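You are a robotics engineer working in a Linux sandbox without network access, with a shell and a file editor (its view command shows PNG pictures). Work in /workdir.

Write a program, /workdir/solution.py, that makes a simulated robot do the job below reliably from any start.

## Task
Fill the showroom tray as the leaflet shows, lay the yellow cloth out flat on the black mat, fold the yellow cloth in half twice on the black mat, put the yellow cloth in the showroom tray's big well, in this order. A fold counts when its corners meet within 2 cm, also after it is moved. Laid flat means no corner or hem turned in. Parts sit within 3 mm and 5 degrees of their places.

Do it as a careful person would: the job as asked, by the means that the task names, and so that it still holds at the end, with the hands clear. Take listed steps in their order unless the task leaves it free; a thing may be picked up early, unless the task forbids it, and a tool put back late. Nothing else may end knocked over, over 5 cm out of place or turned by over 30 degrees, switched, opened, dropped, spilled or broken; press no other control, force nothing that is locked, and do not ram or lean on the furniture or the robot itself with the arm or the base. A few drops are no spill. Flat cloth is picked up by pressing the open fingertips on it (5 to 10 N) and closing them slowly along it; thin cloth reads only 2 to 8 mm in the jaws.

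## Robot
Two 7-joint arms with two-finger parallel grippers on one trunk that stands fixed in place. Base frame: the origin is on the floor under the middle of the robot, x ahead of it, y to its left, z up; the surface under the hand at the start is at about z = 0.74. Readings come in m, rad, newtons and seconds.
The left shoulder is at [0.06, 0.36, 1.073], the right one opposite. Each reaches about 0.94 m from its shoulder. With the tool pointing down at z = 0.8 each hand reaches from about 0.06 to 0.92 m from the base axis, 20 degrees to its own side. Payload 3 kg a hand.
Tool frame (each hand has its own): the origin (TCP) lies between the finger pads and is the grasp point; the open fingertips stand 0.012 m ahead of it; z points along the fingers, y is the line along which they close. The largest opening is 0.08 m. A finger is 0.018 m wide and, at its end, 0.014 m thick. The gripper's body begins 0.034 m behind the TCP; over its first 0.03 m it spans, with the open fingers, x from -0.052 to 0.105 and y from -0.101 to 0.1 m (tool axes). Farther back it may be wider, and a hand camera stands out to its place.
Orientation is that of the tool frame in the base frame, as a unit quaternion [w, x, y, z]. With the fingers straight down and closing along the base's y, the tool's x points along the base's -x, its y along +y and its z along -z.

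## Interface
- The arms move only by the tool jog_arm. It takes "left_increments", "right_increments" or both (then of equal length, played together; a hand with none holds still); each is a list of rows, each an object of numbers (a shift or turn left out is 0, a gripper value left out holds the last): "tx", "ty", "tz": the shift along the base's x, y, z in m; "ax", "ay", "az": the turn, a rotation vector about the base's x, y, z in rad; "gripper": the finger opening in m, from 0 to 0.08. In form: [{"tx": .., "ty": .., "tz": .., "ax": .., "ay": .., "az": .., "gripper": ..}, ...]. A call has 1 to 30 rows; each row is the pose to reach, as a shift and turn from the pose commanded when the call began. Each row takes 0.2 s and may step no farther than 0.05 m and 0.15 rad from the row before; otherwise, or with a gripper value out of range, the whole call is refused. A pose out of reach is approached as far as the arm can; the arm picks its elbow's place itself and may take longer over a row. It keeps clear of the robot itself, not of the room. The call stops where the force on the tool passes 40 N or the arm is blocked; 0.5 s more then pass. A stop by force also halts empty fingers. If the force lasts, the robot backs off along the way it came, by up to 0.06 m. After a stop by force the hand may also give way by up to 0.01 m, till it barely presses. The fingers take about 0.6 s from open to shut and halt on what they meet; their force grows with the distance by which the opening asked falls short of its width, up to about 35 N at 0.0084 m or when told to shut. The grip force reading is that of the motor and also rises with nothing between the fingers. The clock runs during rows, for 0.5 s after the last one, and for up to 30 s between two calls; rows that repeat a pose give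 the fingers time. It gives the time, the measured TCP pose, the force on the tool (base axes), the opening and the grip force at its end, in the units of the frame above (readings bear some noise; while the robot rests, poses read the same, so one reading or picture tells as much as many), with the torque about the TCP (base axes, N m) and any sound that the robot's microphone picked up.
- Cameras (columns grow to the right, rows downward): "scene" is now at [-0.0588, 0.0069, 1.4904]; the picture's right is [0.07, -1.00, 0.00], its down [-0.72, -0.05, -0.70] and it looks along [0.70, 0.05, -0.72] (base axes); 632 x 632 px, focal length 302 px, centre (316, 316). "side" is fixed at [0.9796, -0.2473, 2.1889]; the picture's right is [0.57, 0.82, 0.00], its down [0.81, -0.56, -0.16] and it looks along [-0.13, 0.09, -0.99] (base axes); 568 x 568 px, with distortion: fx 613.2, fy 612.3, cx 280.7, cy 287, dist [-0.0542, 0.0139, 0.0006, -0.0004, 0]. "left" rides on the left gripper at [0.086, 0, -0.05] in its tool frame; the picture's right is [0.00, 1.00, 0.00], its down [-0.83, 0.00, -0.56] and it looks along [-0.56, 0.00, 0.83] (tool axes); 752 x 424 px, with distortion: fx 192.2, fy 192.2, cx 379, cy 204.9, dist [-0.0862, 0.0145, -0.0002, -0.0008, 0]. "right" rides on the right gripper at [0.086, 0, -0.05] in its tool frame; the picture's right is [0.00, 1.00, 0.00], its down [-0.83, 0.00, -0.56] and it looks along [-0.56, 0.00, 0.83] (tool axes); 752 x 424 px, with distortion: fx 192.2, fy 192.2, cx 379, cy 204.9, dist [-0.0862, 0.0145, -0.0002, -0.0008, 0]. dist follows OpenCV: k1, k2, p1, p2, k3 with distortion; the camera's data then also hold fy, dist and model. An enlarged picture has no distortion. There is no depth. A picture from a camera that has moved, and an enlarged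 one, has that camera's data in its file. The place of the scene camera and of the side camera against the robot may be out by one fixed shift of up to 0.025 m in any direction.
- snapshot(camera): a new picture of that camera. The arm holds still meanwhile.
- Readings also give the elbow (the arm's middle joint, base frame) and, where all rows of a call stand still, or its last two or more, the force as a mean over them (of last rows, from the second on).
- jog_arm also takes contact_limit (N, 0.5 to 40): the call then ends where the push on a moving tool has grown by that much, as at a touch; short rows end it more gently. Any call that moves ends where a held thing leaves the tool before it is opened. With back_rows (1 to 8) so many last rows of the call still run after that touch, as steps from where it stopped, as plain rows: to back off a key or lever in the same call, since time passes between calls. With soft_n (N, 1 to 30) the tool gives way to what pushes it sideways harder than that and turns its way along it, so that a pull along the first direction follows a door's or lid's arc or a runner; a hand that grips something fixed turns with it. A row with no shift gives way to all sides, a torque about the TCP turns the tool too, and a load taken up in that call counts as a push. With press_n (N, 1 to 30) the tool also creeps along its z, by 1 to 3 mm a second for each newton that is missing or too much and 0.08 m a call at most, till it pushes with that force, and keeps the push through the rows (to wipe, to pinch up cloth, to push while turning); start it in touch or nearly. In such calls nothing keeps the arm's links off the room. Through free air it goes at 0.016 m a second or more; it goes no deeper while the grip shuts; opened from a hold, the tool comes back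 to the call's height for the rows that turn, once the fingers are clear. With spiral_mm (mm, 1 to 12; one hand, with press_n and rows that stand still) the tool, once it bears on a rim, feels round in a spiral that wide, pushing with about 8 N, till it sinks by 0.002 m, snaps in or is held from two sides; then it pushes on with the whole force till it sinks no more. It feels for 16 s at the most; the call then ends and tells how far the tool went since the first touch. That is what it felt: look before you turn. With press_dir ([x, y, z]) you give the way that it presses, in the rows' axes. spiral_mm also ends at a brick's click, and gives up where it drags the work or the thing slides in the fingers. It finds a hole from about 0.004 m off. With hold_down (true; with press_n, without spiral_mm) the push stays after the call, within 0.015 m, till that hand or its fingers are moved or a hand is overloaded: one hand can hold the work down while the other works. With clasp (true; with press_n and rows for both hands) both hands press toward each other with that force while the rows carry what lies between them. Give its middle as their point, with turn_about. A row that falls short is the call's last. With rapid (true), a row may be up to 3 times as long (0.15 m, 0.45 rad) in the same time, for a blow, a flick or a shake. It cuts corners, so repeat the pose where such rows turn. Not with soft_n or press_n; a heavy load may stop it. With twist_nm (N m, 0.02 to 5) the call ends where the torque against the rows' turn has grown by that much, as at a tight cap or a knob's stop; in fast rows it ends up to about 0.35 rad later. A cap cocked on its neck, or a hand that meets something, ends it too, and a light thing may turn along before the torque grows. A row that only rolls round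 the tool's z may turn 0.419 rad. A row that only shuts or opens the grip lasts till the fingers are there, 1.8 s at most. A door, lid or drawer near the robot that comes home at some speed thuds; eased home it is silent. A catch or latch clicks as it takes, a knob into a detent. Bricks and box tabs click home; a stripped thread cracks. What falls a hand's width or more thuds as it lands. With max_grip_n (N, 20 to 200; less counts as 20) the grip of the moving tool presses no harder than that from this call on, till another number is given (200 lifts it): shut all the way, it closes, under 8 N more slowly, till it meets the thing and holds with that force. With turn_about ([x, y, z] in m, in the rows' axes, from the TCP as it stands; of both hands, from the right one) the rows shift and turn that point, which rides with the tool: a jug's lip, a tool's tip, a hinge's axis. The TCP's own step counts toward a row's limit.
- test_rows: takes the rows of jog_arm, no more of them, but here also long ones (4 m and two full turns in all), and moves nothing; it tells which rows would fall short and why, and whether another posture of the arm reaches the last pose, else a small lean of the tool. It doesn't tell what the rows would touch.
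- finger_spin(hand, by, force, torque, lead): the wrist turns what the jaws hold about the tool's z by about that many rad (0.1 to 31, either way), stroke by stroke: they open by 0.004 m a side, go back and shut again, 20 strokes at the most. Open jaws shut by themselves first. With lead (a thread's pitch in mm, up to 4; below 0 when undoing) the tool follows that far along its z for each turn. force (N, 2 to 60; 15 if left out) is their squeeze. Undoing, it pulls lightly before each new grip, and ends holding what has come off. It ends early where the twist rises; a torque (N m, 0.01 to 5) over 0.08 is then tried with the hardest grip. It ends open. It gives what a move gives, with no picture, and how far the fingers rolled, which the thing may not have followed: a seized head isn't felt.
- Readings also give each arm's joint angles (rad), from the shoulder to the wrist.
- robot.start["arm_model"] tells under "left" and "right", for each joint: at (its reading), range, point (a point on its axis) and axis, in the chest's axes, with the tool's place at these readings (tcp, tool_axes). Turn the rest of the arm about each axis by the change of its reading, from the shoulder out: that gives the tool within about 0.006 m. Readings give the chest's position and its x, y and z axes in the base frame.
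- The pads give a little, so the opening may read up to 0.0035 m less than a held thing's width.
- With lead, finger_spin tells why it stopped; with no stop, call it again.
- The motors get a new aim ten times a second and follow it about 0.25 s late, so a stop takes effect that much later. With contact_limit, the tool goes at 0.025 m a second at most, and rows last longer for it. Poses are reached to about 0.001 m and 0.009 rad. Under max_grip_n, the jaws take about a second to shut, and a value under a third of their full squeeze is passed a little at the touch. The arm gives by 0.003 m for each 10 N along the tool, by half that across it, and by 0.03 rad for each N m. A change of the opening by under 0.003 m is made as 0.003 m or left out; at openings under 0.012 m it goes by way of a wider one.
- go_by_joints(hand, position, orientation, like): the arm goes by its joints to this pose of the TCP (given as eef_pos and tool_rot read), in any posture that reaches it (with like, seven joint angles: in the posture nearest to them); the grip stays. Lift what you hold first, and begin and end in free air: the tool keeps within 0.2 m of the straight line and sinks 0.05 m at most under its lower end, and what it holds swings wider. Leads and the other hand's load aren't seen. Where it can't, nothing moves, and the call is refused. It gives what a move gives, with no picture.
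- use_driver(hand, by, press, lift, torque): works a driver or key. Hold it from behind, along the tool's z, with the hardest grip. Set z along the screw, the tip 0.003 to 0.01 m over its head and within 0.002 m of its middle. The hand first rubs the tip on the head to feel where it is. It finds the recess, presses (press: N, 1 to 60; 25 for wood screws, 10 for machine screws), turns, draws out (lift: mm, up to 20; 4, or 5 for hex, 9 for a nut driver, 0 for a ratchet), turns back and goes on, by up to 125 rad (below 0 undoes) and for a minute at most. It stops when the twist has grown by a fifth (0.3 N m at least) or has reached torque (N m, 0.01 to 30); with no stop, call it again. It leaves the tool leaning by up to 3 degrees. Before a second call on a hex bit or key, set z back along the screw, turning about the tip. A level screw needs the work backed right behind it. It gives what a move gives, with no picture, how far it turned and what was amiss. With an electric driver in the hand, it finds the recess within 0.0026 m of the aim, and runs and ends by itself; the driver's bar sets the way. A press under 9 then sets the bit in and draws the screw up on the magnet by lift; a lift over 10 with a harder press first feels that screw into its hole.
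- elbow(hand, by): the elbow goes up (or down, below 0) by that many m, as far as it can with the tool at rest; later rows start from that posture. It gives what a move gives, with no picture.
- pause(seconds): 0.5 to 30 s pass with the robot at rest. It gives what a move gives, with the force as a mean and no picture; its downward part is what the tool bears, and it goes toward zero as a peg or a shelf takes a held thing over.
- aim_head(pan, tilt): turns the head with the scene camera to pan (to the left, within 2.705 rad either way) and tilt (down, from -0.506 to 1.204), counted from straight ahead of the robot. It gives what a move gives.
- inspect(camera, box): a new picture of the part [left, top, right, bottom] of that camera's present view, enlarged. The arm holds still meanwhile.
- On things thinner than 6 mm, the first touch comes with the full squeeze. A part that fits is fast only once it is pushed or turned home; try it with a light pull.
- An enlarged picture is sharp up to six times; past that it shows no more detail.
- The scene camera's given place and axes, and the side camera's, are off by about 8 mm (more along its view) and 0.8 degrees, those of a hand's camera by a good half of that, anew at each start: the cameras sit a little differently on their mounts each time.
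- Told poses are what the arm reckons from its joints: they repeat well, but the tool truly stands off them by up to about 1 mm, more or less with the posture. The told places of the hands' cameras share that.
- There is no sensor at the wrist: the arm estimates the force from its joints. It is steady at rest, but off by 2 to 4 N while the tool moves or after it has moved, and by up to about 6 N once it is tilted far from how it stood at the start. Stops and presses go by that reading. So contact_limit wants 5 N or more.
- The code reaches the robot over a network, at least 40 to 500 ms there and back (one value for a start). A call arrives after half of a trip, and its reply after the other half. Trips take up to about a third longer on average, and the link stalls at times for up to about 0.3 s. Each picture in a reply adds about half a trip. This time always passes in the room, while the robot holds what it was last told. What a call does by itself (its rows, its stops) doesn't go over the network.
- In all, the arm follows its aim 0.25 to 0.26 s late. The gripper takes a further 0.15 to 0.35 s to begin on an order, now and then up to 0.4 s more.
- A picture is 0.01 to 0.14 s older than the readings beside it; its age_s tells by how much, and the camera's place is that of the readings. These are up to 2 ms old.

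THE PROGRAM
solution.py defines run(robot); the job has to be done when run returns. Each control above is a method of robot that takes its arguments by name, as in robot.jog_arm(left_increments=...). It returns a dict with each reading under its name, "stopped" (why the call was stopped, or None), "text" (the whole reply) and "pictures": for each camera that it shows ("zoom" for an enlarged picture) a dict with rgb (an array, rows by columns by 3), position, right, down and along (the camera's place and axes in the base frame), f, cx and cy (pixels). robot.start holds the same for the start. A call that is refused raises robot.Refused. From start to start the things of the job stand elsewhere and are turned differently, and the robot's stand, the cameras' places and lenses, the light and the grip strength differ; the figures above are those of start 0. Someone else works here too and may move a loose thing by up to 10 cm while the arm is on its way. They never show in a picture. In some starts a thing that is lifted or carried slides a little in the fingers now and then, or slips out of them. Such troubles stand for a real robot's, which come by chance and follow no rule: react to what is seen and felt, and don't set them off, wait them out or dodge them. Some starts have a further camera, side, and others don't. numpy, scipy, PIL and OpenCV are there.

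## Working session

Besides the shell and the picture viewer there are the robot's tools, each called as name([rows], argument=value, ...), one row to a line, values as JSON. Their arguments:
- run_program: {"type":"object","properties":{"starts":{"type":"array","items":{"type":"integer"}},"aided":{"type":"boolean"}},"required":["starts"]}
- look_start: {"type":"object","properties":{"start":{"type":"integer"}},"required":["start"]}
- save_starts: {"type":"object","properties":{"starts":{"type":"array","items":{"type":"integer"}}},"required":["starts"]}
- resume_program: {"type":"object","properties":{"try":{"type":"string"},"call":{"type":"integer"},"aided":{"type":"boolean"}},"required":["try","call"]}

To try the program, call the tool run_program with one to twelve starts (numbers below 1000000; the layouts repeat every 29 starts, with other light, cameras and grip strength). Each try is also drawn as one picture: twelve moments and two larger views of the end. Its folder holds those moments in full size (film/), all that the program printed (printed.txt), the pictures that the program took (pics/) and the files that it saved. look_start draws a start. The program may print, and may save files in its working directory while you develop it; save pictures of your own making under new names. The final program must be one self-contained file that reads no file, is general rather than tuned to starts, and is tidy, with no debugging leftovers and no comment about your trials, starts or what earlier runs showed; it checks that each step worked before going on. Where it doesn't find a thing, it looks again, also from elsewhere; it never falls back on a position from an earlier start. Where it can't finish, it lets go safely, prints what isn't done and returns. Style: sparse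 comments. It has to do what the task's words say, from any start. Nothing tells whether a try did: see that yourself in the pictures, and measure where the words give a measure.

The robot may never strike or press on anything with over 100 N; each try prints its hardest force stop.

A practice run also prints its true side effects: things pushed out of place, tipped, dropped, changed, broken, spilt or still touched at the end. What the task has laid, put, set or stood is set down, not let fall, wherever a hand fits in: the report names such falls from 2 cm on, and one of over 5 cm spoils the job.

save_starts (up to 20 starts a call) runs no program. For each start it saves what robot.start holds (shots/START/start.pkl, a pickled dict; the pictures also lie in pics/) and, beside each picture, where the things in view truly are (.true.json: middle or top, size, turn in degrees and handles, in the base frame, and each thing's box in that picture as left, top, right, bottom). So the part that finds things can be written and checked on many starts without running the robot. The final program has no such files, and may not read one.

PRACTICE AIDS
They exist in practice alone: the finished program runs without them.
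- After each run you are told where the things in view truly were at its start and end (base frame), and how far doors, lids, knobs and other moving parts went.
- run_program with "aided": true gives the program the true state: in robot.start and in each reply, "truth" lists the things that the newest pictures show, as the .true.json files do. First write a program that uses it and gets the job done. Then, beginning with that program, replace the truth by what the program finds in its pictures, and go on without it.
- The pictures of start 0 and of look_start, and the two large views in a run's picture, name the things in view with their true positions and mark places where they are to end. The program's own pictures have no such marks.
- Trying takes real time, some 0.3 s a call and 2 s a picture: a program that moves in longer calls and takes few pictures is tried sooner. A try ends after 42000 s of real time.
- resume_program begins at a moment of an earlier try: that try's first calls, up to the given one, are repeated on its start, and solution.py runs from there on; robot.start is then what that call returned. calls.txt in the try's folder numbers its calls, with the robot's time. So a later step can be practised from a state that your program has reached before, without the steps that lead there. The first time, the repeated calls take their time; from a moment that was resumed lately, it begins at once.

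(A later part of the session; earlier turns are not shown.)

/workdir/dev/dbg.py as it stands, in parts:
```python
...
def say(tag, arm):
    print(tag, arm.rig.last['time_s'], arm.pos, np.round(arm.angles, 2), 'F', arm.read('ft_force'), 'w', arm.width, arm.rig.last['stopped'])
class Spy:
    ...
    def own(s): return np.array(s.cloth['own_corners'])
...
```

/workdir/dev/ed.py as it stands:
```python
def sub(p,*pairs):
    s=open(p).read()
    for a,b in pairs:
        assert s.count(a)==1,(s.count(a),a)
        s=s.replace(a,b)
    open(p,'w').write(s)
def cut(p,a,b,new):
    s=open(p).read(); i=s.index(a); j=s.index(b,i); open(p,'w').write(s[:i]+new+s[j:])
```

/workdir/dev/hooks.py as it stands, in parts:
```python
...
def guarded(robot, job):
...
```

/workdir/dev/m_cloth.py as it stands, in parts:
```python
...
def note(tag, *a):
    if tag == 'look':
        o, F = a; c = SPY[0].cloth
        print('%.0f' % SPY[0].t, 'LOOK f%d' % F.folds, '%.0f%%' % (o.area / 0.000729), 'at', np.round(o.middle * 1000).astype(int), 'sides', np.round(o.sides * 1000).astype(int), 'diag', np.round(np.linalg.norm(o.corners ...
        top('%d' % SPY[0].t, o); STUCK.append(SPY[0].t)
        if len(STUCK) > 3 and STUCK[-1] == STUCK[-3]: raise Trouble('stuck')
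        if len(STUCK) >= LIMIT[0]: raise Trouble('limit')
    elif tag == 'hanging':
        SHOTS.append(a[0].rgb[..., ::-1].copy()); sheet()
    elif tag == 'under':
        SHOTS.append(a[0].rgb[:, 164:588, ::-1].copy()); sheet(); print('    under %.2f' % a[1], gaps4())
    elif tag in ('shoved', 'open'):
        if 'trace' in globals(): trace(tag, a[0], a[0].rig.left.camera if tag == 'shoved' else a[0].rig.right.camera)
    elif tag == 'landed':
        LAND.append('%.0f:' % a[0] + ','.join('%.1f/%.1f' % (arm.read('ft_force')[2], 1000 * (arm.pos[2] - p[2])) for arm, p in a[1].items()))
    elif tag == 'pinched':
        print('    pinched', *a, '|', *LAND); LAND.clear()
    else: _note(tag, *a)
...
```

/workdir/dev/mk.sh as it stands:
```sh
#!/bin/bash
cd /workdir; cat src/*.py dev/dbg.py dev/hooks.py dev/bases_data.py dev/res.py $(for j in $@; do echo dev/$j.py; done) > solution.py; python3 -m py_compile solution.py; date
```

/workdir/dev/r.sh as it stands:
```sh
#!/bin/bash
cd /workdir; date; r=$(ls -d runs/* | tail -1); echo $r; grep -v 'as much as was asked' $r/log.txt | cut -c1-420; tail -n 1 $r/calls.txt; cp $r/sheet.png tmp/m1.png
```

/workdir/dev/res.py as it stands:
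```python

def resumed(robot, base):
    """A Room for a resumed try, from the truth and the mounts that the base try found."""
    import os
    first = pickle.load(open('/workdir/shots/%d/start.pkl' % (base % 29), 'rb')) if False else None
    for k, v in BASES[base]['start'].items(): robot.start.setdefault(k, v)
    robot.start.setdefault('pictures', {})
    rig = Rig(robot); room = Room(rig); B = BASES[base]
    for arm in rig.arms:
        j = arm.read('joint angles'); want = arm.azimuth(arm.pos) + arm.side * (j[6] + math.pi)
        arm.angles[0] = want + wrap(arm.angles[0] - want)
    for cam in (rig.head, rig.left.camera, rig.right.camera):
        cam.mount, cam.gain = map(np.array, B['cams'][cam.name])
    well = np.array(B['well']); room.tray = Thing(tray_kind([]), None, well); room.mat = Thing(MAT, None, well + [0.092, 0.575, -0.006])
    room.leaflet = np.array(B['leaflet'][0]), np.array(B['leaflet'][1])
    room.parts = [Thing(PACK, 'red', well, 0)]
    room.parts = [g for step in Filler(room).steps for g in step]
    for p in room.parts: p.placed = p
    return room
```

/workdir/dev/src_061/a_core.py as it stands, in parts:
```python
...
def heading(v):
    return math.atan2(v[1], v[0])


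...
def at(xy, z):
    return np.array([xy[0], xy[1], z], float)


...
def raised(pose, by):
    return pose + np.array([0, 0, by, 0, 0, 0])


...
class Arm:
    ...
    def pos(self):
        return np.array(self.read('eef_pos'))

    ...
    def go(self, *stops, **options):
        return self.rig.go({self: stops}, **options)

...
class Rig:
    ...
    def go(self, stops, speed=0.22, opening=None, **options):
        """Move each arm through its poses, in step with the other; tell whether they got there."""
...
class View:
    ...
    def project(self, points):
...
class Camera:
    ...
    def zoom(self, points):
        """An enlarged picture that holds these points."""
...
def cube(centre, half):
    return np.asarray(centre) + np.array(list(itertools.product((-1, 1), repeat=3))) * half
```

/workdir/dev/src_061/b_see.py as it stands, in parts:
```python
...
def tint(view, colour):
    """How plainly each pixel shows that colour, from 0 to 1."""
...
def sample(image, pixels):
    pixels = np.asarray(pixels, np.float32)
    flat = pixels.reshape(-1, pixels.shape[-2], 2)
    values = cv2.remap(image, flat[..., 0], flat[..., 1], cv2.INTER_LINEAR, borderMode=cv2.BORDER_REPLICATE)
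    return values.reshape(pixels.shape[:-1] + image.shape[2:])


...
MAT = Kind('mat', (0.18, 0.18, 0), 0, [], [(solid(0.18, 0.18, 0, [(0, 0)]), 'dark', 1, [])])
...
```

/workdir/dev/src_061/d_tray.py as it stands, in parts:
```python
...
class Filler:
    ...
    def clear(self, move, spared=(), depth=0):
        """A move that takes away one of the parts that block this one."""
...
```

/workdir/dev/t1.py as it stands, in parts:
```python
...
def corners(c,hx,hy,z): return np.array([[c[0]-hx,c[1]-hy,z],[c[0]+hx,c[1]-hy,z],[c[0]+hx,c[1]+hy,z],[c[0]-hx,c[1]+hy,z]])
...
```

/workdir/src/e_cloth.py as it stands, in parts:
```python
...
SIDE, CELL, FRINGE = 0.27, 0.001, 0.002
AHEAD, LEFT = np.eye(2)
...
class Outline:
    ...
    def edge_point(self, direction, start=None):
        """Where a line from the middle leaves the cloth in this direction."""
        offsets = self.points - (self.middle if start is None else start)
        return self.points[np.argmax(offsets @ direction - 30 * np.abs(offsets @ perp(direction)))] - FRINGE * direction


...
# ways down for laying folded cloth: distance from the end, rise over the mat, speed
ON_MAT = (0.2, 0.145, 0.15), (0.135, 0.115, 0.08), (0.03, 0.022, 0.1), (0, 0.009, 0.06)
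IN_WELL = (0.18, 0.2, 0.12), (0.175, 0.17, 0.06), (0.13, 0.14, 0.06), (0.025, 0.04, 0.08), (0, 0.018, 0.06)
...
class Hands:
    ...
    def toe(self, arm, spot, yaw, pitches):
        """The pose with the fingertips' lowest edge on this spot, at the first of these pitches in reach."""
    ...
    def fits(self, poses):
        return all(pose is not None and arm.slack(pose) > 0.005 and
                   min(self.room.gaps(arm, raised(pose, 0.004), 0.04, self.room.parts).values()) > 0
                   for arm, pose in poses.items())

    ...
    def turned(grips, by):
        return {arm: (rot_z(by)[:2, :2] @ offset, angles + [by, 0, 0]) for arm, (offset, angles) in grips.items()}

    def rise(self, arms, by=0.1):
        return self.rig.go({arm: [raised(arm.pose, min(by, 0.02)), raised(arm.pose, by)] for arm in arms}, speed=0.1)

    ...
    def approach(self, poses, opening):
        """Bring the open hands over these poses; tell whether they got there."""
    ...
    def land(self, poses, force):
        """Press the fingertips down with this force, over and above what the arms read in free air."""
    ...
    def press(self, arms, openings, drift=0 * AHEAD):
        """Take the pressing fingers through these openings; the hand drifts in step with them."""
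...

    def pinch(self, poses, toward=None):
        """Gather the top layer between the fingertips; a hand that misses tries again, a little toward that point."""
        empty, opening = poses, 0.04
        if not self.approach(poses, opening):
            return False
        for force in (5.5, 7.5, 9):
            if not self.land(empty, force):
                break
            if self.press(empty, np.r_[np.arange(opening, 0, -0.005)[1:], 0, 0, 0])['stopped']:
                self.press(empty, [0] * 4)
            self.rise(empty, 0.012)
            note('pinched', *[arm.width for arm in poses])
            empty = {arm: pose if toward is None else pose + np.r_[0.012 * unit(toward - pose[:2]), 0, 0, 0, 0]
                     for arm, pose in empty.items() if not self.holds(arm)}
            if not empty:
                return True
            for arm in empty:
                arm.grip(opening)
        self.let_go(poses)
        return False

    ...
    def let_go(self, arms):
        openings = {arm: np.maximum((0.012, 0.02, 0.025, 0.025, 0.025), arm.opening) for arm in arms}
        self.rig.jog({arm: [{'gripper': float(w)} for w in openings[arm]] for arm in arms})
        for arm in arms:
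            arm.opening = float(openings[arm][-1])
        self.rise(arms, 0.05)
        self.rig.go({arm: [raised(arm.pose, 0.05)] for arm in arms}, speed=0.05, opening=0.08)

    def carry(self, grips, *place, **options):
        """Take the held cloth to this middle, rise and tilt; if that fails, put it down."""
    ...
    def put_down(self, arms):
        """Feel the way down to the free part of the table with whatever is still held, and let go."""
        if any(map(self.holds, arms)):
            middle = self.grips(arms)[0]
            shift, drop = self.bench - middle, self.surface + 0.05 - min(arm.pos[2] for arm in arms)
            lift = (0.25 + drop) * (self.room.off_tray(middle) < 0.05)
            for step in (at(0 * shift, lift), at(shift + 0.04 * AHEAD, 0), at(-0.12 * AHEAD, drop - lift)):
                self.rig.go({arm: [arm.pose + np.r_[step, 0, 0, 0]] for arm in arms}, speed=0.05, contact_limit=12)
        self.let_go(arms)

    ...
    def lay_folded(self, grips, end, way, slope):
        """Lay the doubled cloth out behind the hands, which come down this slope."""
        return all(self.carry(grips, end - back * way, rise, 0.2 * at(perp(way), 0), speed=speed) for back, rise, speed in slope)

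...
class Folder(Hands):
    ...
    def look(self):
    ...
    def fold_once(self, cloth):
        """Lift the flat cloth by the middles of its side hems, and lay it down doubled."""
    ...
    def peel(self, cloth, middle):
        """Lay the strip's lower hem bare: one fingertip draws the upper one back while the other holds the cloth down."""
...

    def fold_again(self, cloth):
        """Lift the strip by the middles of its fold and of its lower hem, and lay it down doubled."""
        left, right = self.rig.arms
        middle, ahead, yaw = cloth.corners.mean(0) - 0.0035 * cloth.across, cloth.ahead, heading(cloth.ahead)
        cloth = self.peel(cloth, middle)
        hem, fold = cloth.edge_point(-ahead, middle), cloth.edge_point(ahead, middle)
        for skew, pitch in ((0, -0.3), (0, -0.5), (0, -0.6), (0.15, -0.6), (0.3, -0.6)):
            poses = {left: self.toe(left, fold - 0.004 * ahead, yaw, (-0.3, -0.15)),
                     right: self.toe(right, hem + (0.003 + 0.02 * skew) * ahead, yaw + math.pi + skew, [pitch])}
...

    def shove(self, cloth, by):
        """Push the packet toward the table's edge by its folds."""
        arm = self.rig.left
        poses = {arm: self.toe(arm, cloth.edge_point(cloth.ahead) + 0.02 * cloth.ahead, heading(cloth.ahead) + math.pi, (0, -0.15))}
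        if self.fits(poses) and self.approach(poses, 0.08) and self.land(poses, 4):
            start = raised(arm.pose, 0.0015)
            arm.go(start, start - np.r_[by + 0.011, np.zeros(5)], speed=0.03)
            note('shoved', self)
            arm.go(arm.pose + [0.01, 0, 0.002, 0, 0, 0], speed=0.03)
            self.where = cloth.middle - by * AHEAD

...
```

```bash
cd /workdir && dev/r.sh
```

```text
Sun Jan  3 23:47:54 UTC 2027
runs/068_start125
883 LOOK f0 105% at [700 209] sides [274 273 272 269] diag [387 382] dent 0 bulge 6 | open 0.98 gaps [271 274 268 272 386 381] top 0.748
883  > fold_once
    pinched 0.0022 0.002 | 9:9.1/0.0,4.7/0.5 9:8.9/0.0,8.4/0.3
910    c [[705, 347, 766], [715, 76, 763], [699, 73, 763], [702, 343, 764]] max 274 [0.0022, 0.002]
912    c [[535, 345, 766], [531, 73, 764], [529, 69, 769], [531, 340, 766]] max 276 [0.0022, 0.002]
915    c [[533, 345, 741], [534, 72, 741], [533, 68, 742], [531, 342, 742]] max 277 [0.0022, 0.002]
917    c [[569, 345, 743], [570, 71, 743], [569, 68, 745], [568, 342, 744]] max 277 [0.0022, 0.002]
932 LOOK f1 54% at [635 206] sides [139 275 137 278] diag [310 309] dent 5 bulge 7 | open 0.52 gaps [273   4 274   3 277 270] top 0.75 [[569, 345, 743], [569, 72, 743], [569, 68, 744], [568, 342, 744]]
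932  > fold_again
950 LOOK f1 54% at [636 207] sides [137 273 137 275] diag [306 306] dent 3 bulge 6 | open 0.51 gaps [273   2 268   6 274 267] top 0.753 [[569, 345, 743], [569, 72, 743], [570, 71, 745], [568, 339, 744]]
950   bare 8.7
    pinched 0.0065 0.0018 | 4:7.0/0.5 7:6.2/0.2,4.2/1.1 7:7.9/0.2,7.1/1.0
976    c [[579, 337, 743], [576, 77, 743], [572, 92, 744], [575, 318, 744]] max 260 [0.0065, 0.0018]
    under 0.06 [260  16 226  19 245 241]
979    c [[651, 220, 743], [665, 138, 743], [571, 200, 767], [592, 214, 766]] max 115 [0.0018, 0.0018]
   [983.5] left hand out of reach, approached as far as the arm can: row 2 (row 2: the arm would meet the other arm; short by 0.011 m and 0.017 rad)
984   carry failed None 0.0018 0.0018
   [991.9] left hand out of reach, approached as far as the arm can: row 10 (row 10: the arm would meet the other arm; short by 0.009 m and 0.0 rad)
1005    c [[715, 141, 743], [695, 76, 743], [595, 53, 743], [614, 80, 743]] max 149 [0.08, 0.0798]
1015 LOOK f2 32% at [641  69] sides [195 123 237  47] diag [214 236] dent 0 bulge 22 | open 0.29 gaps [ 68 103  33 118 149  81] top 0.788 [[715, 141, 743], [695, 76, 743], [595, 53, 743], [614, 80, 743]]
1015  > move [0.095 0.   ]
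1035 LOOK f0 37% at [712  88] sides [232  70 239  58] diag [236 251] dent 0 bulge 49 | open 0.36 gaps [ 93 122  58 150 206  75] top 0.778
Traceback (most recent call last):
  File "solution.py", line 2332, in guarded
    end = job(robot)
  File "solution.py", line 2429, in job
    F.finish(); return 'done'
    ~~~~~~~~^^
  File "solution.py", line 2210, in finish
    self.spread(cloth)
    ~~~~~~~~~~~^^^^^^^
  File "solution.py", line 2425, in _no
    def _no(self, *a): raise Trouble('undone')
                       ^^^^^^^^^^^^^^^^^^^^^^^
<run_path>.Trouble: undone
522 1035.1 s inspect
```

View /workdir/tmp/m1.png

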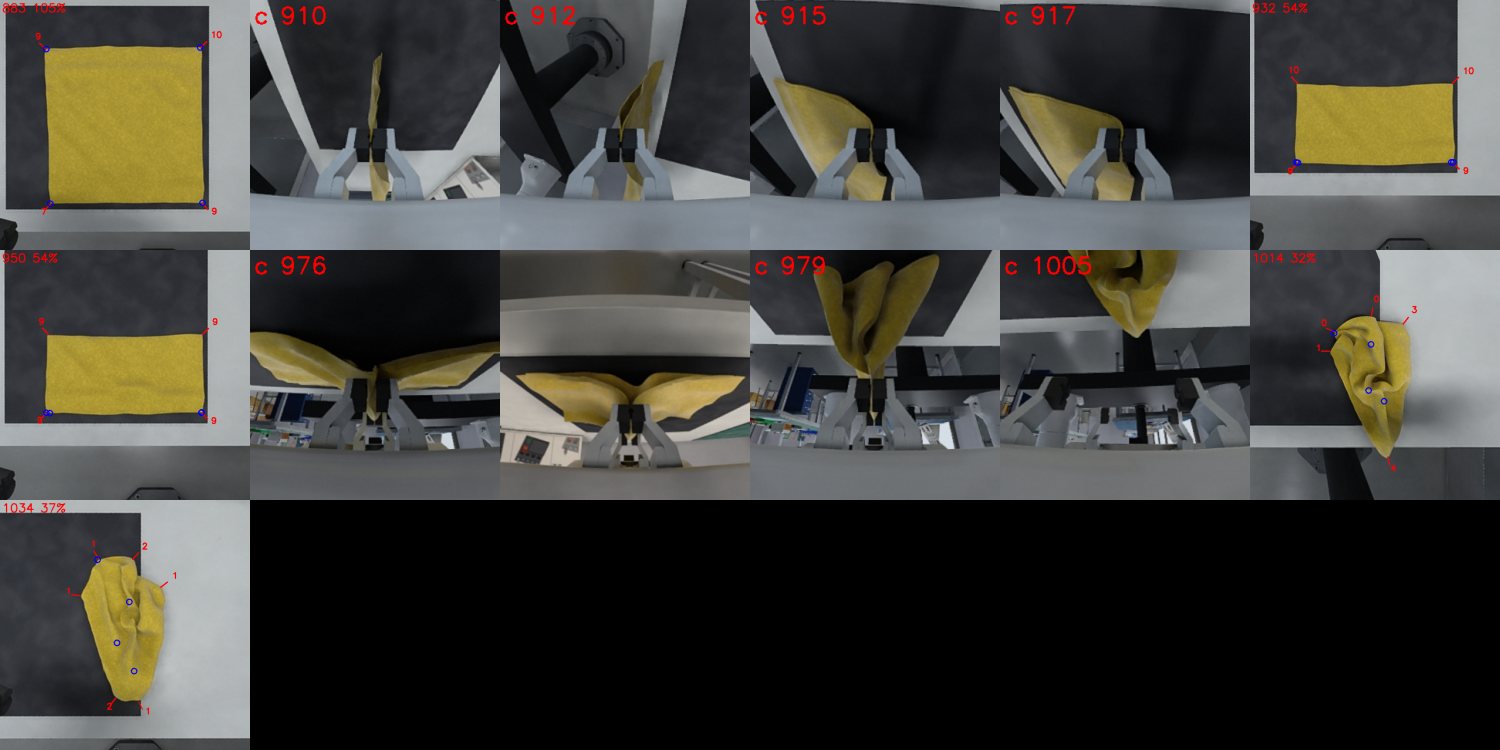

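```bash
cd /workdir && cat > dev/u2.py <<'EOF'

def close(tag, cam, c, half, marks=()):
    v = cam.zoom(cube(c, half)); im = v.rgb[..., ::-1].copy()
    for p in marks: cv2.circle(im, tuple(int(x) for x in v.project(p)), 2, (255, 0, 0), -1)
    cv2.putText(im, '%s %.0f' % (tag, SPY[0].t), (5, 30), 0, 1.0, (0, 0, 255), 2); PICS.append(cv2.resize(im, (752, 424)))
    ims = PICS + [0 * PICS[0]] * (len(PICS) % 2); cv2.imwrite('close.png', np.vstack([np.hstack(ims[k:k + 2]) for k in range(0, len(ims), 2)]))
    print(tag, np.round(SPY[0].own() * 1000).astype(int).tolist())
PICS = []
def job(robot):
    room = resumed(robot, 125); F = Folder(room); F.where = F.home; L, R = F.rig.arms; LIMIT[0] = 20
    F.fold_once(F.look()); cloth = F.look(); ahead = cloth.ahead; middle = cloth.corners.mean(0)
    cloth = F.peel(cloth, middle)
    hem = cloth.edge_point(-ahead, middle); c = at(hem + 0.005 * ahead, 0.748); marks = [at(hem + k * ahead, 0.743) for k in (0, 0.005, 0.01, 0.015, 0.02)]
    poses = {R: F.toe(R, hem + 0.003 * ahead, heading(ahead) + math.pi, [-0.3])}; half = [0.012, 0.04, 0.008]
    F.approach(poses, 0.04); close('high', R.camera, c, half, marks)
    R.go(raised(poses[R], 0.025)); close('mid', R.camera, c, half, marks)
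    F.land(poses, 5.5); close('landed', R.camera, c, half, marks); say('', R); print(poses)
    for ws in ((0.035, 0.03), (0.025, 0.02, 0.015), (0.01, 0.005, 0, 0, 0)):
        F.press(poses, ws); close('%.1f' % (R.width * 1000), R.camera, c, half, marks); say('', R)
def run(robot): guarded(robot, job)
EOF
dev/mk.sh m_cloth u2
```

```text
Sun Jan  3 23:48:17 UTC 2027
```

resume_program(try="048_start125", call=450, aided=true)

```text
start 125: the program ran to its end; ended at 977 s after 46 calls; force stops 0; side effects: sh cloth is still touched; picture: runs/069_start125/film.png
truly, at the start (base frame, m): small cleaner bottle middle [0.73, -0.048, 0.78], turned -48.0 degrees; round watch charger middle [0.648, -0.053, 0.746], turned 93.0 degrees; green watch head middle [0.708, -0.19, 0.745], turned -86.0 degrees; green strap pack middle [0.847, -0.052, 0.772], turned -18.0 degrees; round watch charger middle [0.608, -0.191, 0.746], turned 22.0 degrees; purple watch head middle [0.811, -0.186, 0.745], turned 3.0 degrees; purple strap pack middle [0.695, 0.028, 0.772], turned -106.0 degrees; round watch charger middle [0.636, -0.11, 0.746], turned 170.0 degrees; orange watch head middle [0.758, -0.118, 0.745], turned -154.0 degrees; orange strap pack middle [0.759, -0.207, 0.772], turned -94.0 degrees; round watch charger middle [0.572, -0.1, 0.746], turned 0.0 degrees; red watch head middle [0.854, -0.114, 0.745], turned 129.0 degrees; red strap pack middle [0.594, 0.017, 0.772], turned -64.0 degrees; yellow cloth middle [0.724, 0.243, 0.76], its own corners [[0.724, 0.34, 0.743], [0.71, 0.249, 0.743], [0.711, 0.106, 0.743], [0.654, 0.266, 0.744]], 28% lying open; black mat top [0.73, 0.24, 0.742], turned -90.0 degrees; showroom tray's big well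 top [0.638, -0.335, 0.748], turned -90.0 degrees
truly, at the end (base frame, m): small cleaner bottle middle [0.848, -0.475, 0.788], turned -48.0 degrees; round watch charger middle [0.848, -0.425, 0.754], turned 3.0 degrees; green watch head middle [0.77, -0.282, 0.753], turned -90.0 degrees; green strap pack middle [0.574, -0.469, 0.78], turned -90.0 degrees; round watch charger middle [0.848, -0.275, 0.754], turned 22.0 degrees; purple watch head middle [0.77, -0.345, 0.753], turned -90.0 degrees; purple strap pack middle [0.618, -0.47, 0.78], turned -90.0 degrees; round watch charger middle [0.848, -0.375, 0.754], turned -85.0 degrees; orange watch head middle [0.77, -0.406, 0.753], turned -90.0 degrees; orange strap pack middle [0.662, -0.471, 0.78], turned -90.0 degrees; round watch charger middle [0.849, -0.324, 0.754], turned 30.0 degrees; red watch head middle [0.77, -0.467, 0.753], turned -91.0 degrees; red strap pack middle [0.706, -0.471, 0.78], turned -90.0 degrees; yellow cloth middle [0.63, 0.208, 0.745], its own corners [[0.57, 0.346, 0.743], [0.569, 0.073, 0.743], [0.558, 0.089, 0.744], [0.558, 0.32, 0.743]], 49% lying open; black mat top [0.73, 0.24, 0.742], turned -90.0 degrees; showroom tray's big well top [0.638, -0.335, 0.748], turned -90.0 degrees
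None
```

```bash
cd /workdir && dev/r.sh; cp $(ls -d runs/* | tail -1)/close.png tmp/m1.png
```

```text
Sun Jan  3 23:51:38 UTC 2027
runs/069_start125
883 LOOK f0 105% at [700 209] sides [272 275 271 269] diag [387 382] dent -0 bulge 7 | open 0.98 gaps [271 274 268 272 386 381] top 0.748
883  > fold_once
    pinched 0.002 0.0022 | 9:9.7/0.1,6.1/0.6 9:7.3/0.1,8.6/0.5
931 LOOK f1 54% at [634 207] sides [137 275 139 280] diag [311 308] dent 5 bulge 8 | open 0.52 gaps [274   5 274   6 279 269] top 0.751 [[570, 347, 743], [569, 73, 743], [569, 68, 745], [567, 342, 744]]
949 LOOK f1 53% at [635 206] sides [138 271 135 277] diag [305 307] dent 5 bulge 6 | open 0.5 gaps [273   3 268   7 275 266] top 0.754 [[570, 346, 743], [569, 73, 743], [570, 71, 745], [568, 339, 744]]
949   bare 8.1
high [[570, 346, 743], [569, 73, 743], [570, 71, 745], [568, 339, 744]]
mid [[570, 346, 743], [569, 73, 743], [570, 71, 745], [568, 339, 744]]
landed [[570, 346, 743], [569, 73, 743], [570, 71, 745], [568, 339, 744]]
 963.5 [0.5766 0.2064 0.7584] [-3.14 -0.3   0.  ] F [-1.4, -2.4, 6.3] w 0.0398 None
{<<run_path>.Arm object at 0x7fe5d41ed310>: array([ 0.5755,  0.2061,  0.7575, -3.1382, -0.3   ,  0.    ])}
28.5 [[570, 346, 743], [569, 73, 743], [567, 74, 745], [566, 335, 743]]
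 965.8 [0.5765 0.2061 0.7584] [-3.14 -0.3   0.  ] F [1.0, -1.3, 5.5] w 0.0285 None
13.2 [[570, 346, 743], [569, 73, 743], [562, 82, 745], [562, 327, 743]]
 969.0 [0.5763 0.2062 0.7585] [-3.14 -0.3  -0.  ] F [0.1, -0.9, 5.6] w 0.0132 None
2.2 [[570, 346, 743], [569, 73, 743], [558, 89, 744], [558, 320, 743]]
 976.2 [0.5768 0.2063 0.7584] [-3.14 -0.31 -0.01] F [0.7, -0.9, 7.0] w 0.0022 None
496 976.4 s inspect
```

View /workdir/tmp/m1.png

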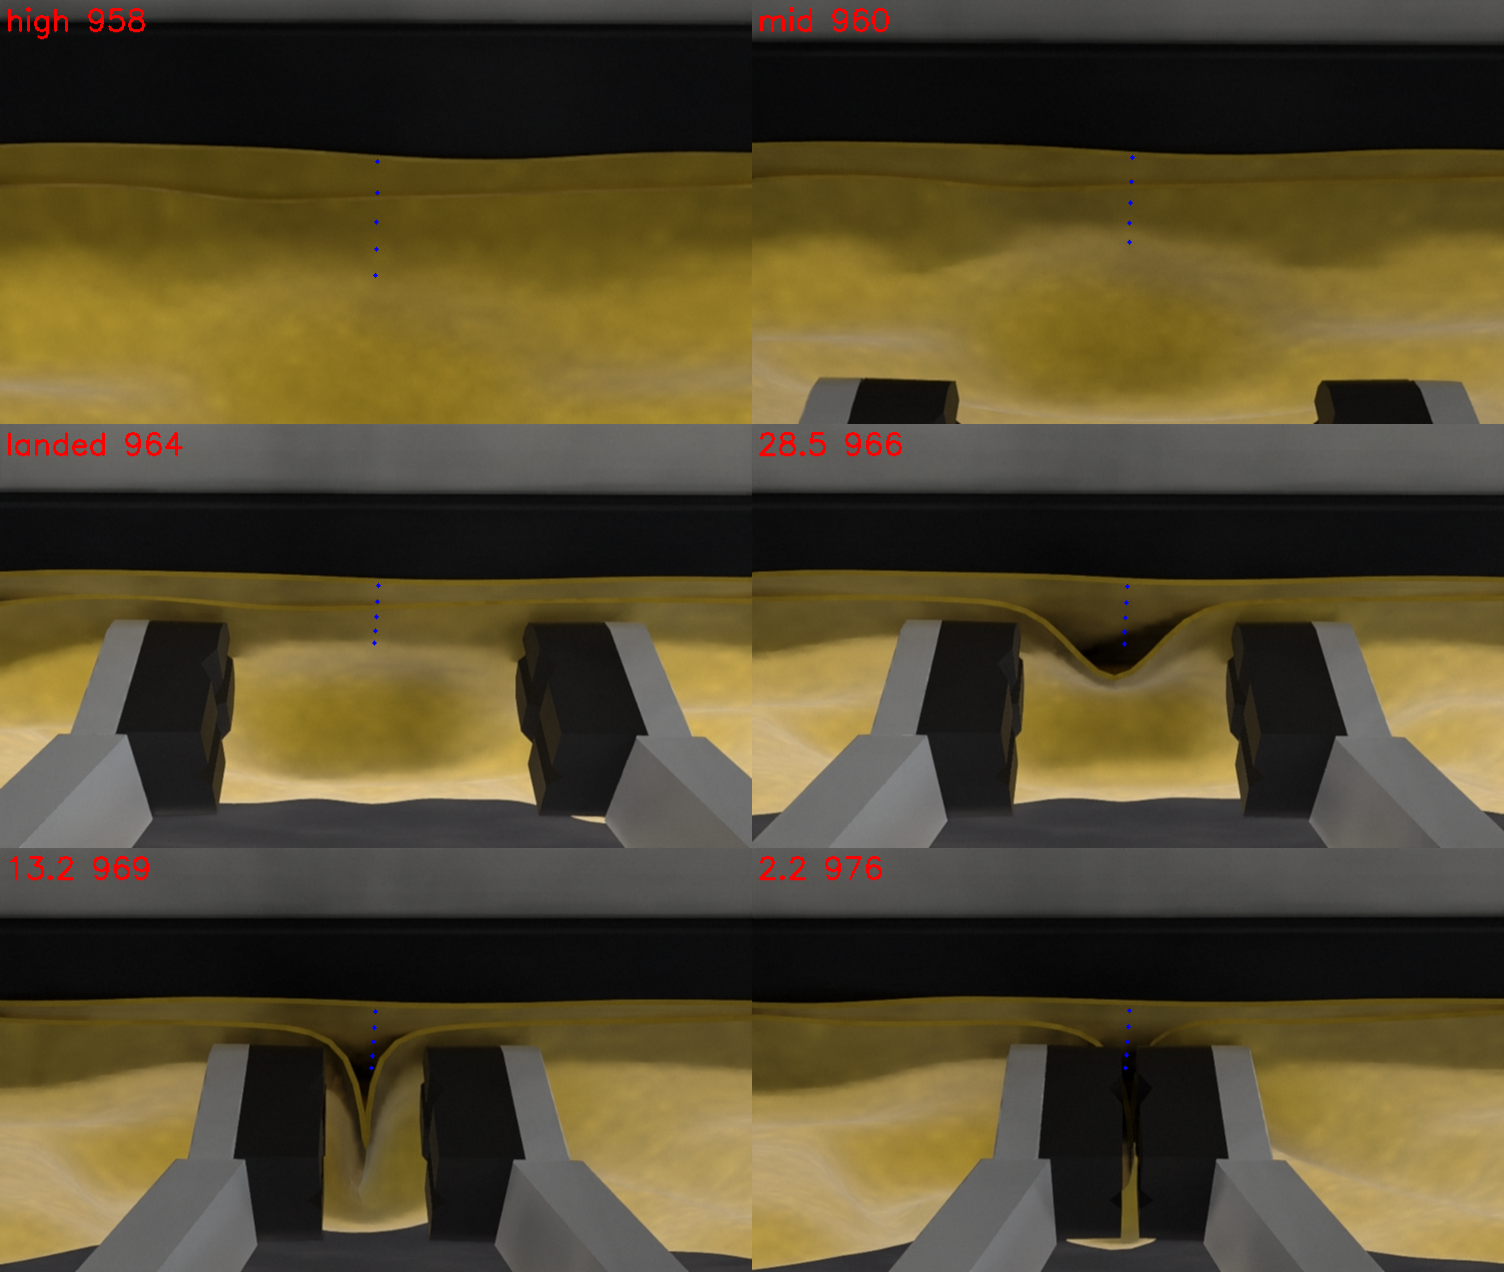

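```bash
cd /workdir && grep -n "def tint" -A22 src/b_see.py | head -50; grep -n "yellow" src/b_see.py; cat > /tmp/e6.py <<'EOF'
import sys; sys.path.insert(0,'dev')
from ed import *
p='src/e_cloth.py'
cut(p,"    def fold_again(","    def shove(",'''    def take_hem(self, poses, hem, ahead):
        """Pinch with both hands, as soon as the half closed right one is seen to arch the lower hem up."""
        right = self.rig.right
        line = np.array([at(hem + inside * ahead, self.surface + 0.001) for inside in np.arange(-0.004, 0.01, 0.001)])
        for shift in (0, -0.003, 0.003, -0.0055) * self.approach(poses, 0.04):
            if not self.land({**poses, right: poses[right] + np.r_[shift * ahead, 0, 0, 0, 0]}, 5.5):
                break
            self.press(poses, (0.035, 0.03, 0.025, 0.025))
            view = right.camera.zoom(cube(line.mean(0), 0.02))
            lying = sample(tint(view, 'yellow'), view.project(line)).mean()
            note('under', view, lying)
            if lying < 0.12:
                self.shut(poses)
                break
            self.press(poses, (0.03, 0.035, 0.04, 0.04))
            self.rise(poses, 0.008)
        return all(map(self.holds, poses))

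    def fold_again(self, cloth):
        """Lift the strip by the middles of its fold and of its lower hem, and lay it down doubled."""
        left, right = self.rig.arms
        middle, ahead, yaw = cloth.corners.mean(0) - 0.0035 * cloth.across, cloth.ahead, heading(cloth.ahead)
        cloth = self.peel(cloth, middle)
        hem, fold = cloth.edge_point(-ahead, middle), cloth.edge_point(ahead, middle)
        for skew, pitch in ((0, -0.3), (0, -0.5), (0, -0.6), (0.15, -0.6)):
            poses = {left: self.toe(left, fold - 0.004 * ahead, yaw, (-0.3, -0.15)),
                     right: self.toe(right, hem + 0.01 * skew * ahead, yaw + math.pi + skew, [pitch])}
            if self.fits(poses):
                break
        self.moves += 1
        if self.moves > 2 or not self.fits(poses):
            self.folds = self.moves = 0
            return
        if self.take_hem(poses, hem, ahead):
            middle, grips = self.grips(poses)
            end = np.maximum(self.room.mat.pos[:2] - MAT.half[:2] + [SIDE / 4 + 0.012, SIDE / 2 + 0.006], 0.25)
            self.folds, self.moves, self.where = 2, 0, end - 0.06 * LEFT
            if not (self.carry(grips, middle, 0.145, speed=0.1) and self.lay_folded(self.turned(grips, -yaw), end, LEFT, ON_MAT)):
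                return
        self.let_go(poses)

''')
sub(p,("""            if self.press(empty, np.r_[np.arange(opening, 0, -0.005)[1:], 0, 0, 0])['stopped']:
                self.press(empty, [0] * 4)
            self.rise(empty, 0.012)
            note('pinched', *[arm.width for arm in poses])
""","""            self.shut(empty)
"""),
("""    def pinch(self""","""    def shut(self, arms):
        \"\"\"Close the landed fingers slowly, and lift them clear.\"\"\"
        if self.press(arms, np.r_[np.arange(next(iter(arms)).opening, 0, -0.005)[1:], 0, 0, 0])['stopped']:
            self.press(arms, [0] * 4)
        self.rise(arms, 0.012)
        note('pinched', *[arm.width for arm in arms])

    def pinch(self"""),
("ON_MAT = (0.2, 0.145, 0.15)","ON_MAT = (0.175, 0.14, 0.1)"),
("""            shift, drop = self.bench - middle, self.surface""","""            shift, drop = np.maximum(self.bench - middle, (-1, 0)), self.surface"""))
sub('dev/m_cloth.py',("a[0].rgb[:, 164:588, ::-1]","a[0].rgb[:, 164:588, ::-1]"))
EOF
python3 /tmp/e6.py; dev/mk.sh m_cloth u
```

```text
24:def tint(view, colour):
25-    """How plainly each pixel shows that colour, from 0 to 1."""
26-    if 'hsv' not in view.tints:
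27-        rgb = cv2.GaussianBlur(view.rgb.astype(np.float32), (0, 0), 0.6) * (view.camera.gain / 255)
28-        view.tints['hsv'] = cv2.split(cv2.cvtColor(rgb.astype(np.float32), cv2.COLOR_RGB2HSV))
29-    if colour not in view.tints:
30-        h, s, v = view.tints['hsv']
31-        if colour == 'dark':
32-            plain = -0.6 * np.log(v + 0.03)
33-        else:
34-            hue, spread, low, high = COLOURS[colour]
35-            near = ramp(np.abs(wrap(h - hue, 360)), 1.3 * spread, 0.7 * spread)
36-            pale = colour in ('blue', 'sky')
37-            plain = ramp(near * s * v, low, high) if pale else near * ramp(s, low, high) * ramp(v, 0.07, 0.16)
38-        view.tints[colour] = plain.astype(np.float32)
39-    return view.tints[colour]
40-
41-
42-def sample(image, pixels):
43-    pixels = np.asarray(pixels, np.float32)
44-    flat = pixels.reshape(-1, pixels.shape[-2], 2)
45-    values = cv2.remap(image, flat[..., 0], flat[..., 1], cv2.INTER_LINEAR, borderMode=cv2.BORDER_REPLICATE)
46-    return values.reshape(pixels.shape[:-1] + image.shape[2:])
6:COLOURS = {'red': (0, 11, 0.2, 0.5), 'orange': (25, 12, 0.2, 0.55), 'yellow': (51, 15, 0.14, 0.42),
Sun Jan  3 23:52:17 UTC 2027
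```

resume_program(try="048_start125", call=450, aided=true)

```text
start 125: the program ran to its end; ended at 1126 s after 123 calls; force stops 0; side effects: none; picture: runs/070_start125/film.png
truly, at the start (base frame, m): small cleaner bottle middle [0.73, -0.048, 0.78], turned -48.0 degrees; round watch charger middle [0.648, -0.053, 0.746], turned 93.0 degrees; green watch head middle [0.708, -0.19, 0.745], turned -86.0 degrees; green strap pack middle [0.847, -0.052, 0.772], turned -18.0 degrees; round watch charger middle [0.608, -0.191, 0.746], turned 22.0 degrees; purple watch head middle [0.811, -0.186, 0.745], turned 3.0 degrees; purple strap pack middle [0.695, 0.028, 0.772], turned -106.0 degrees; round watch charger middle [0.636, -0.11, 0.746], turned 170.0 degrees; orange watch head middle [0.758, -0.118, 0.745], turned -154.0 degrees; orange strap pack middle [0.759, -0.207, 0.772], turned -94.0 degrees; round watch charger middle [0.572, -0.1, 0.746], turned 0.0 degrees; red watch head middle [0.854, -0.114, 0.745], turned 129.0 degrees; red strap pack middle [0.594, 0.017, 0.772], turned -64.0 degrees; yellow cloth middle [0.724, 0.243, 0.76], its own corners [[0.724, 0.34, 0.743], [0.71, 0.249, 0.743], [0.711, 0.106, 0.743], [0.654, 0.266, 0.744]], 28% lying open; black mat top [0.73, 0.24, 0.742], turned -90.0 degrees; showroom tray's big well top [0.638, -0.335, 0.748], turned -90.0 degrees
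truly, at the end (base frame, m): small cleaner bottle middle [0.848, -0.475, 0.788], turned -48.0 degrees; round watch charger middle [0.848, -0.425, 0.754], turned 3.0 degrees; green watch head middle [0.77, -0.282, 0.753], turned -90.0 degrees; green strap pack middle [0.574, -0.469, 0.78], turned -90.0 degrees; round watch charger middle [0.848, -0.275, 0.754], turned 22.0 degrees; purple watch head middle [0.77, -0.345, 0.753], turned -90.0 degrees; purple strap pack middle [0.618, -0.47, 0.78], turned -90.0 degrees; round watch charger middle [0.848, -0.375, 0.754], turned -85.0 degrees; orange watch head middle [0.77, -0.406, 0.753], turned -90.0 degrees; orange strap pack middle [0.662, -0.471, 0.78], turned -90.0 degrees; round watch charger middle [0.849, -0.324, 0.754], turned 30.0 degrees; red watch head middle [0.77, -0.467, 0.753], turned -91.0 degrees; red strap pack middle [0.706, -0.471, 0.78], turned -90.0 degrees; yellow cloth middle [0.632, 0.195, 0.748], its own corners [[0.568, 0.126, 0.743], [0.57, 0.124, 0.745], [0.561, 0.139, 0.746], [0.568, 0.15, 0.743]], 26% lying open; black mat top [0.73, 0.24, 0.742], turned -90.0 degrees; showroom tray's big well top [0.638, -0.335, 0.748], turned -90.0 degrees
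Trouble('limit')
```

```bash
cd /workdir && dev/r.sh
```

```text
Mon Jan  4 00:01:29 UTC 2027
runs/070_start125
883 LOOK f0 105% at [700 209] sides [272 275 271 269] diag [387 382] dent -0 bulge 7 | open 0.98 gaps [271 274 268 272 386 381] top 0.748
883  > fold_once
    pinched 0.002 0.002 | 7:6.9/0.1,5.8/0.4
910    c [[706, 347, 765], [706, 76, 762], [693, 72, 762], [699, 343, 763]] max 275 [0.002, 0.002]
912    c [[535, 345, 767], [536, 74, 764], [530, 71, 770], [530, 341, 768]] max 274 [0.002, 0.002]
915    c [[534, 346, 741], [534, 72, 741], [533, 68, 742], [531, 342, 742]] max 278 [0.002, 0.002]
917    c [[570, 346, 743], [571, 72, 743], [571, 68, 744], [568, 342, 744]] max 278 [0.002, 0.002]
932 LOOK f1 55% at [636 207] sides [138 277 139 278] diag [311 308] dent 4 bulge 7 | open 0.51 gaps [274   4 274   5 278 270] top 0.75 [[570, 346, 743], [571, 72, 743], [571, 68, 744], [568, 342, 744]]
932  > fold_again
950 LOOK f1 53% at [636 207] sides [136 274 135 278] diag [307 308] dent 3 bulge 5 | open 0.5 gaps [273   2 268   7 275 266] top 0.753 [[570, 345, 743], [571, 72, 743], [570, 70, 744], [568, 338, 744]]
950   bare 6.8
968 LOOK f1 53% at [637 207] sides [138 272 136 276] diag [306 308] dent 3 bulge 5 | open 0.5 gaps [273   2 267   7 274 266] top 0.754 [[570, 345, 743], [571, 72, 743], [571, 71, 745], [569, 338, 744]]
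968   bare 12.3
    under 0.36 [261   3 256   6 262 255]
    under 0.43 [257   4 253   6 259 251]
    under 1.00 [262   2 250  11 261 251]
    under 0.79 [260   4 250   9 259 251]
1036 LOOK f1 51% at [637 205] sides [136 266 138 263] diag [294 301] dent 2 bulge 5 | open 0.49 gaps [260   4 253   9 262 251] top 0.758 [[575, 341, 743], [563, 81, 743], [566, 79, 745], [576, 332, 744]]
1036  > fold_again
1053 LOOK f1 52% at [637 205] sides [139 264 138 262] diag [294 300] dent 3 bulge 6 | open 0.49 gaps [260   3 252  10 262 250] top 0.758 [[575, 341, 743], [563, 81, 743], [565, 79, 744], [575, 331, 744]]
1053   bare 12.1
    under 0.58 [253   5 242  10 252 243]
    under 0.57 [252   5 241  10 251 242]
    under 0.00 [257   6 238  13 251 244]
    pinched 0.0018 0.003 | 5:3.7/0.5 5:7.2/0.3 7:8.1/-0.1,4.9/0.5 6:6.3/0.1,5.9/0.5 6:5.7/0.2,5.7/0.7 6:7.1/0.1,3.0/0.2 6:7.5/0.1,6.1/-0.1 4:5.8/0.6 6:7.1/0.1,5.1/0.4 6:5.7/-0.0,5.6/0.4 6:7.7/0.3,5.5/0.7
1100    c [[580, 203, 760], [585, 201, 760], [577, 200, 776], [580, 206, 779]] max 20 [0.0018, 0.003]
1103    c [[571, 80, 754], [582, 77, 754], [574, 75, 770], [570, 82, 773]] max 23 [0.0018, 0.003]
1105    c [[571, 92, 743], [579, 80, 743], [571, 93, 747], [572, 123, 748]] max 44 [0.0018, 0.003]
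1108    c [[571, 104, 743], [575, 96, 745], [564, 111, 745], [569, 144, 742]] max 48 [0.0018, 0.003]
1110    c [[568, 125, 743], [571, 124, 745], [561, 139, 746], [568, 149, 743]] max 25 [0.0018, 0.0037]
1125 LOOK f2 28% at [634 193] sides [134 135 141 137] diag [191 197] dent 3 bulge 11 | open 0.26 gaps [ 3 18 13 24 15 26] top 0.769 [[568, 126, 743], [570, 124, 745], [561, 139, 746], [568, 150, 743]]
Traceback (most recent call last):
  File "solution.py", line 2346, in guarded
    end = job(robot)
  File "solution.py", line 2443, in job
    F.finish(); return 'done'
    ~~~~~~~~^^
  File "solution.py", line 2200, in finish
    cloth = self.look()
  File "solution.py", line 1915, in look
    note('look', cloth, self)
    ~~~~^^^^^^^^^^^^^^^^^^^^^
  File "solution.py", line 2406, in note
    if len(STUCK) >= LIMIT[0]: raise Trouble('limit')
                               ^^^^^^^^^^^^^^^^^^^^^^
<run_path>.Trouble: limit
573 1125.3 s inspect
```

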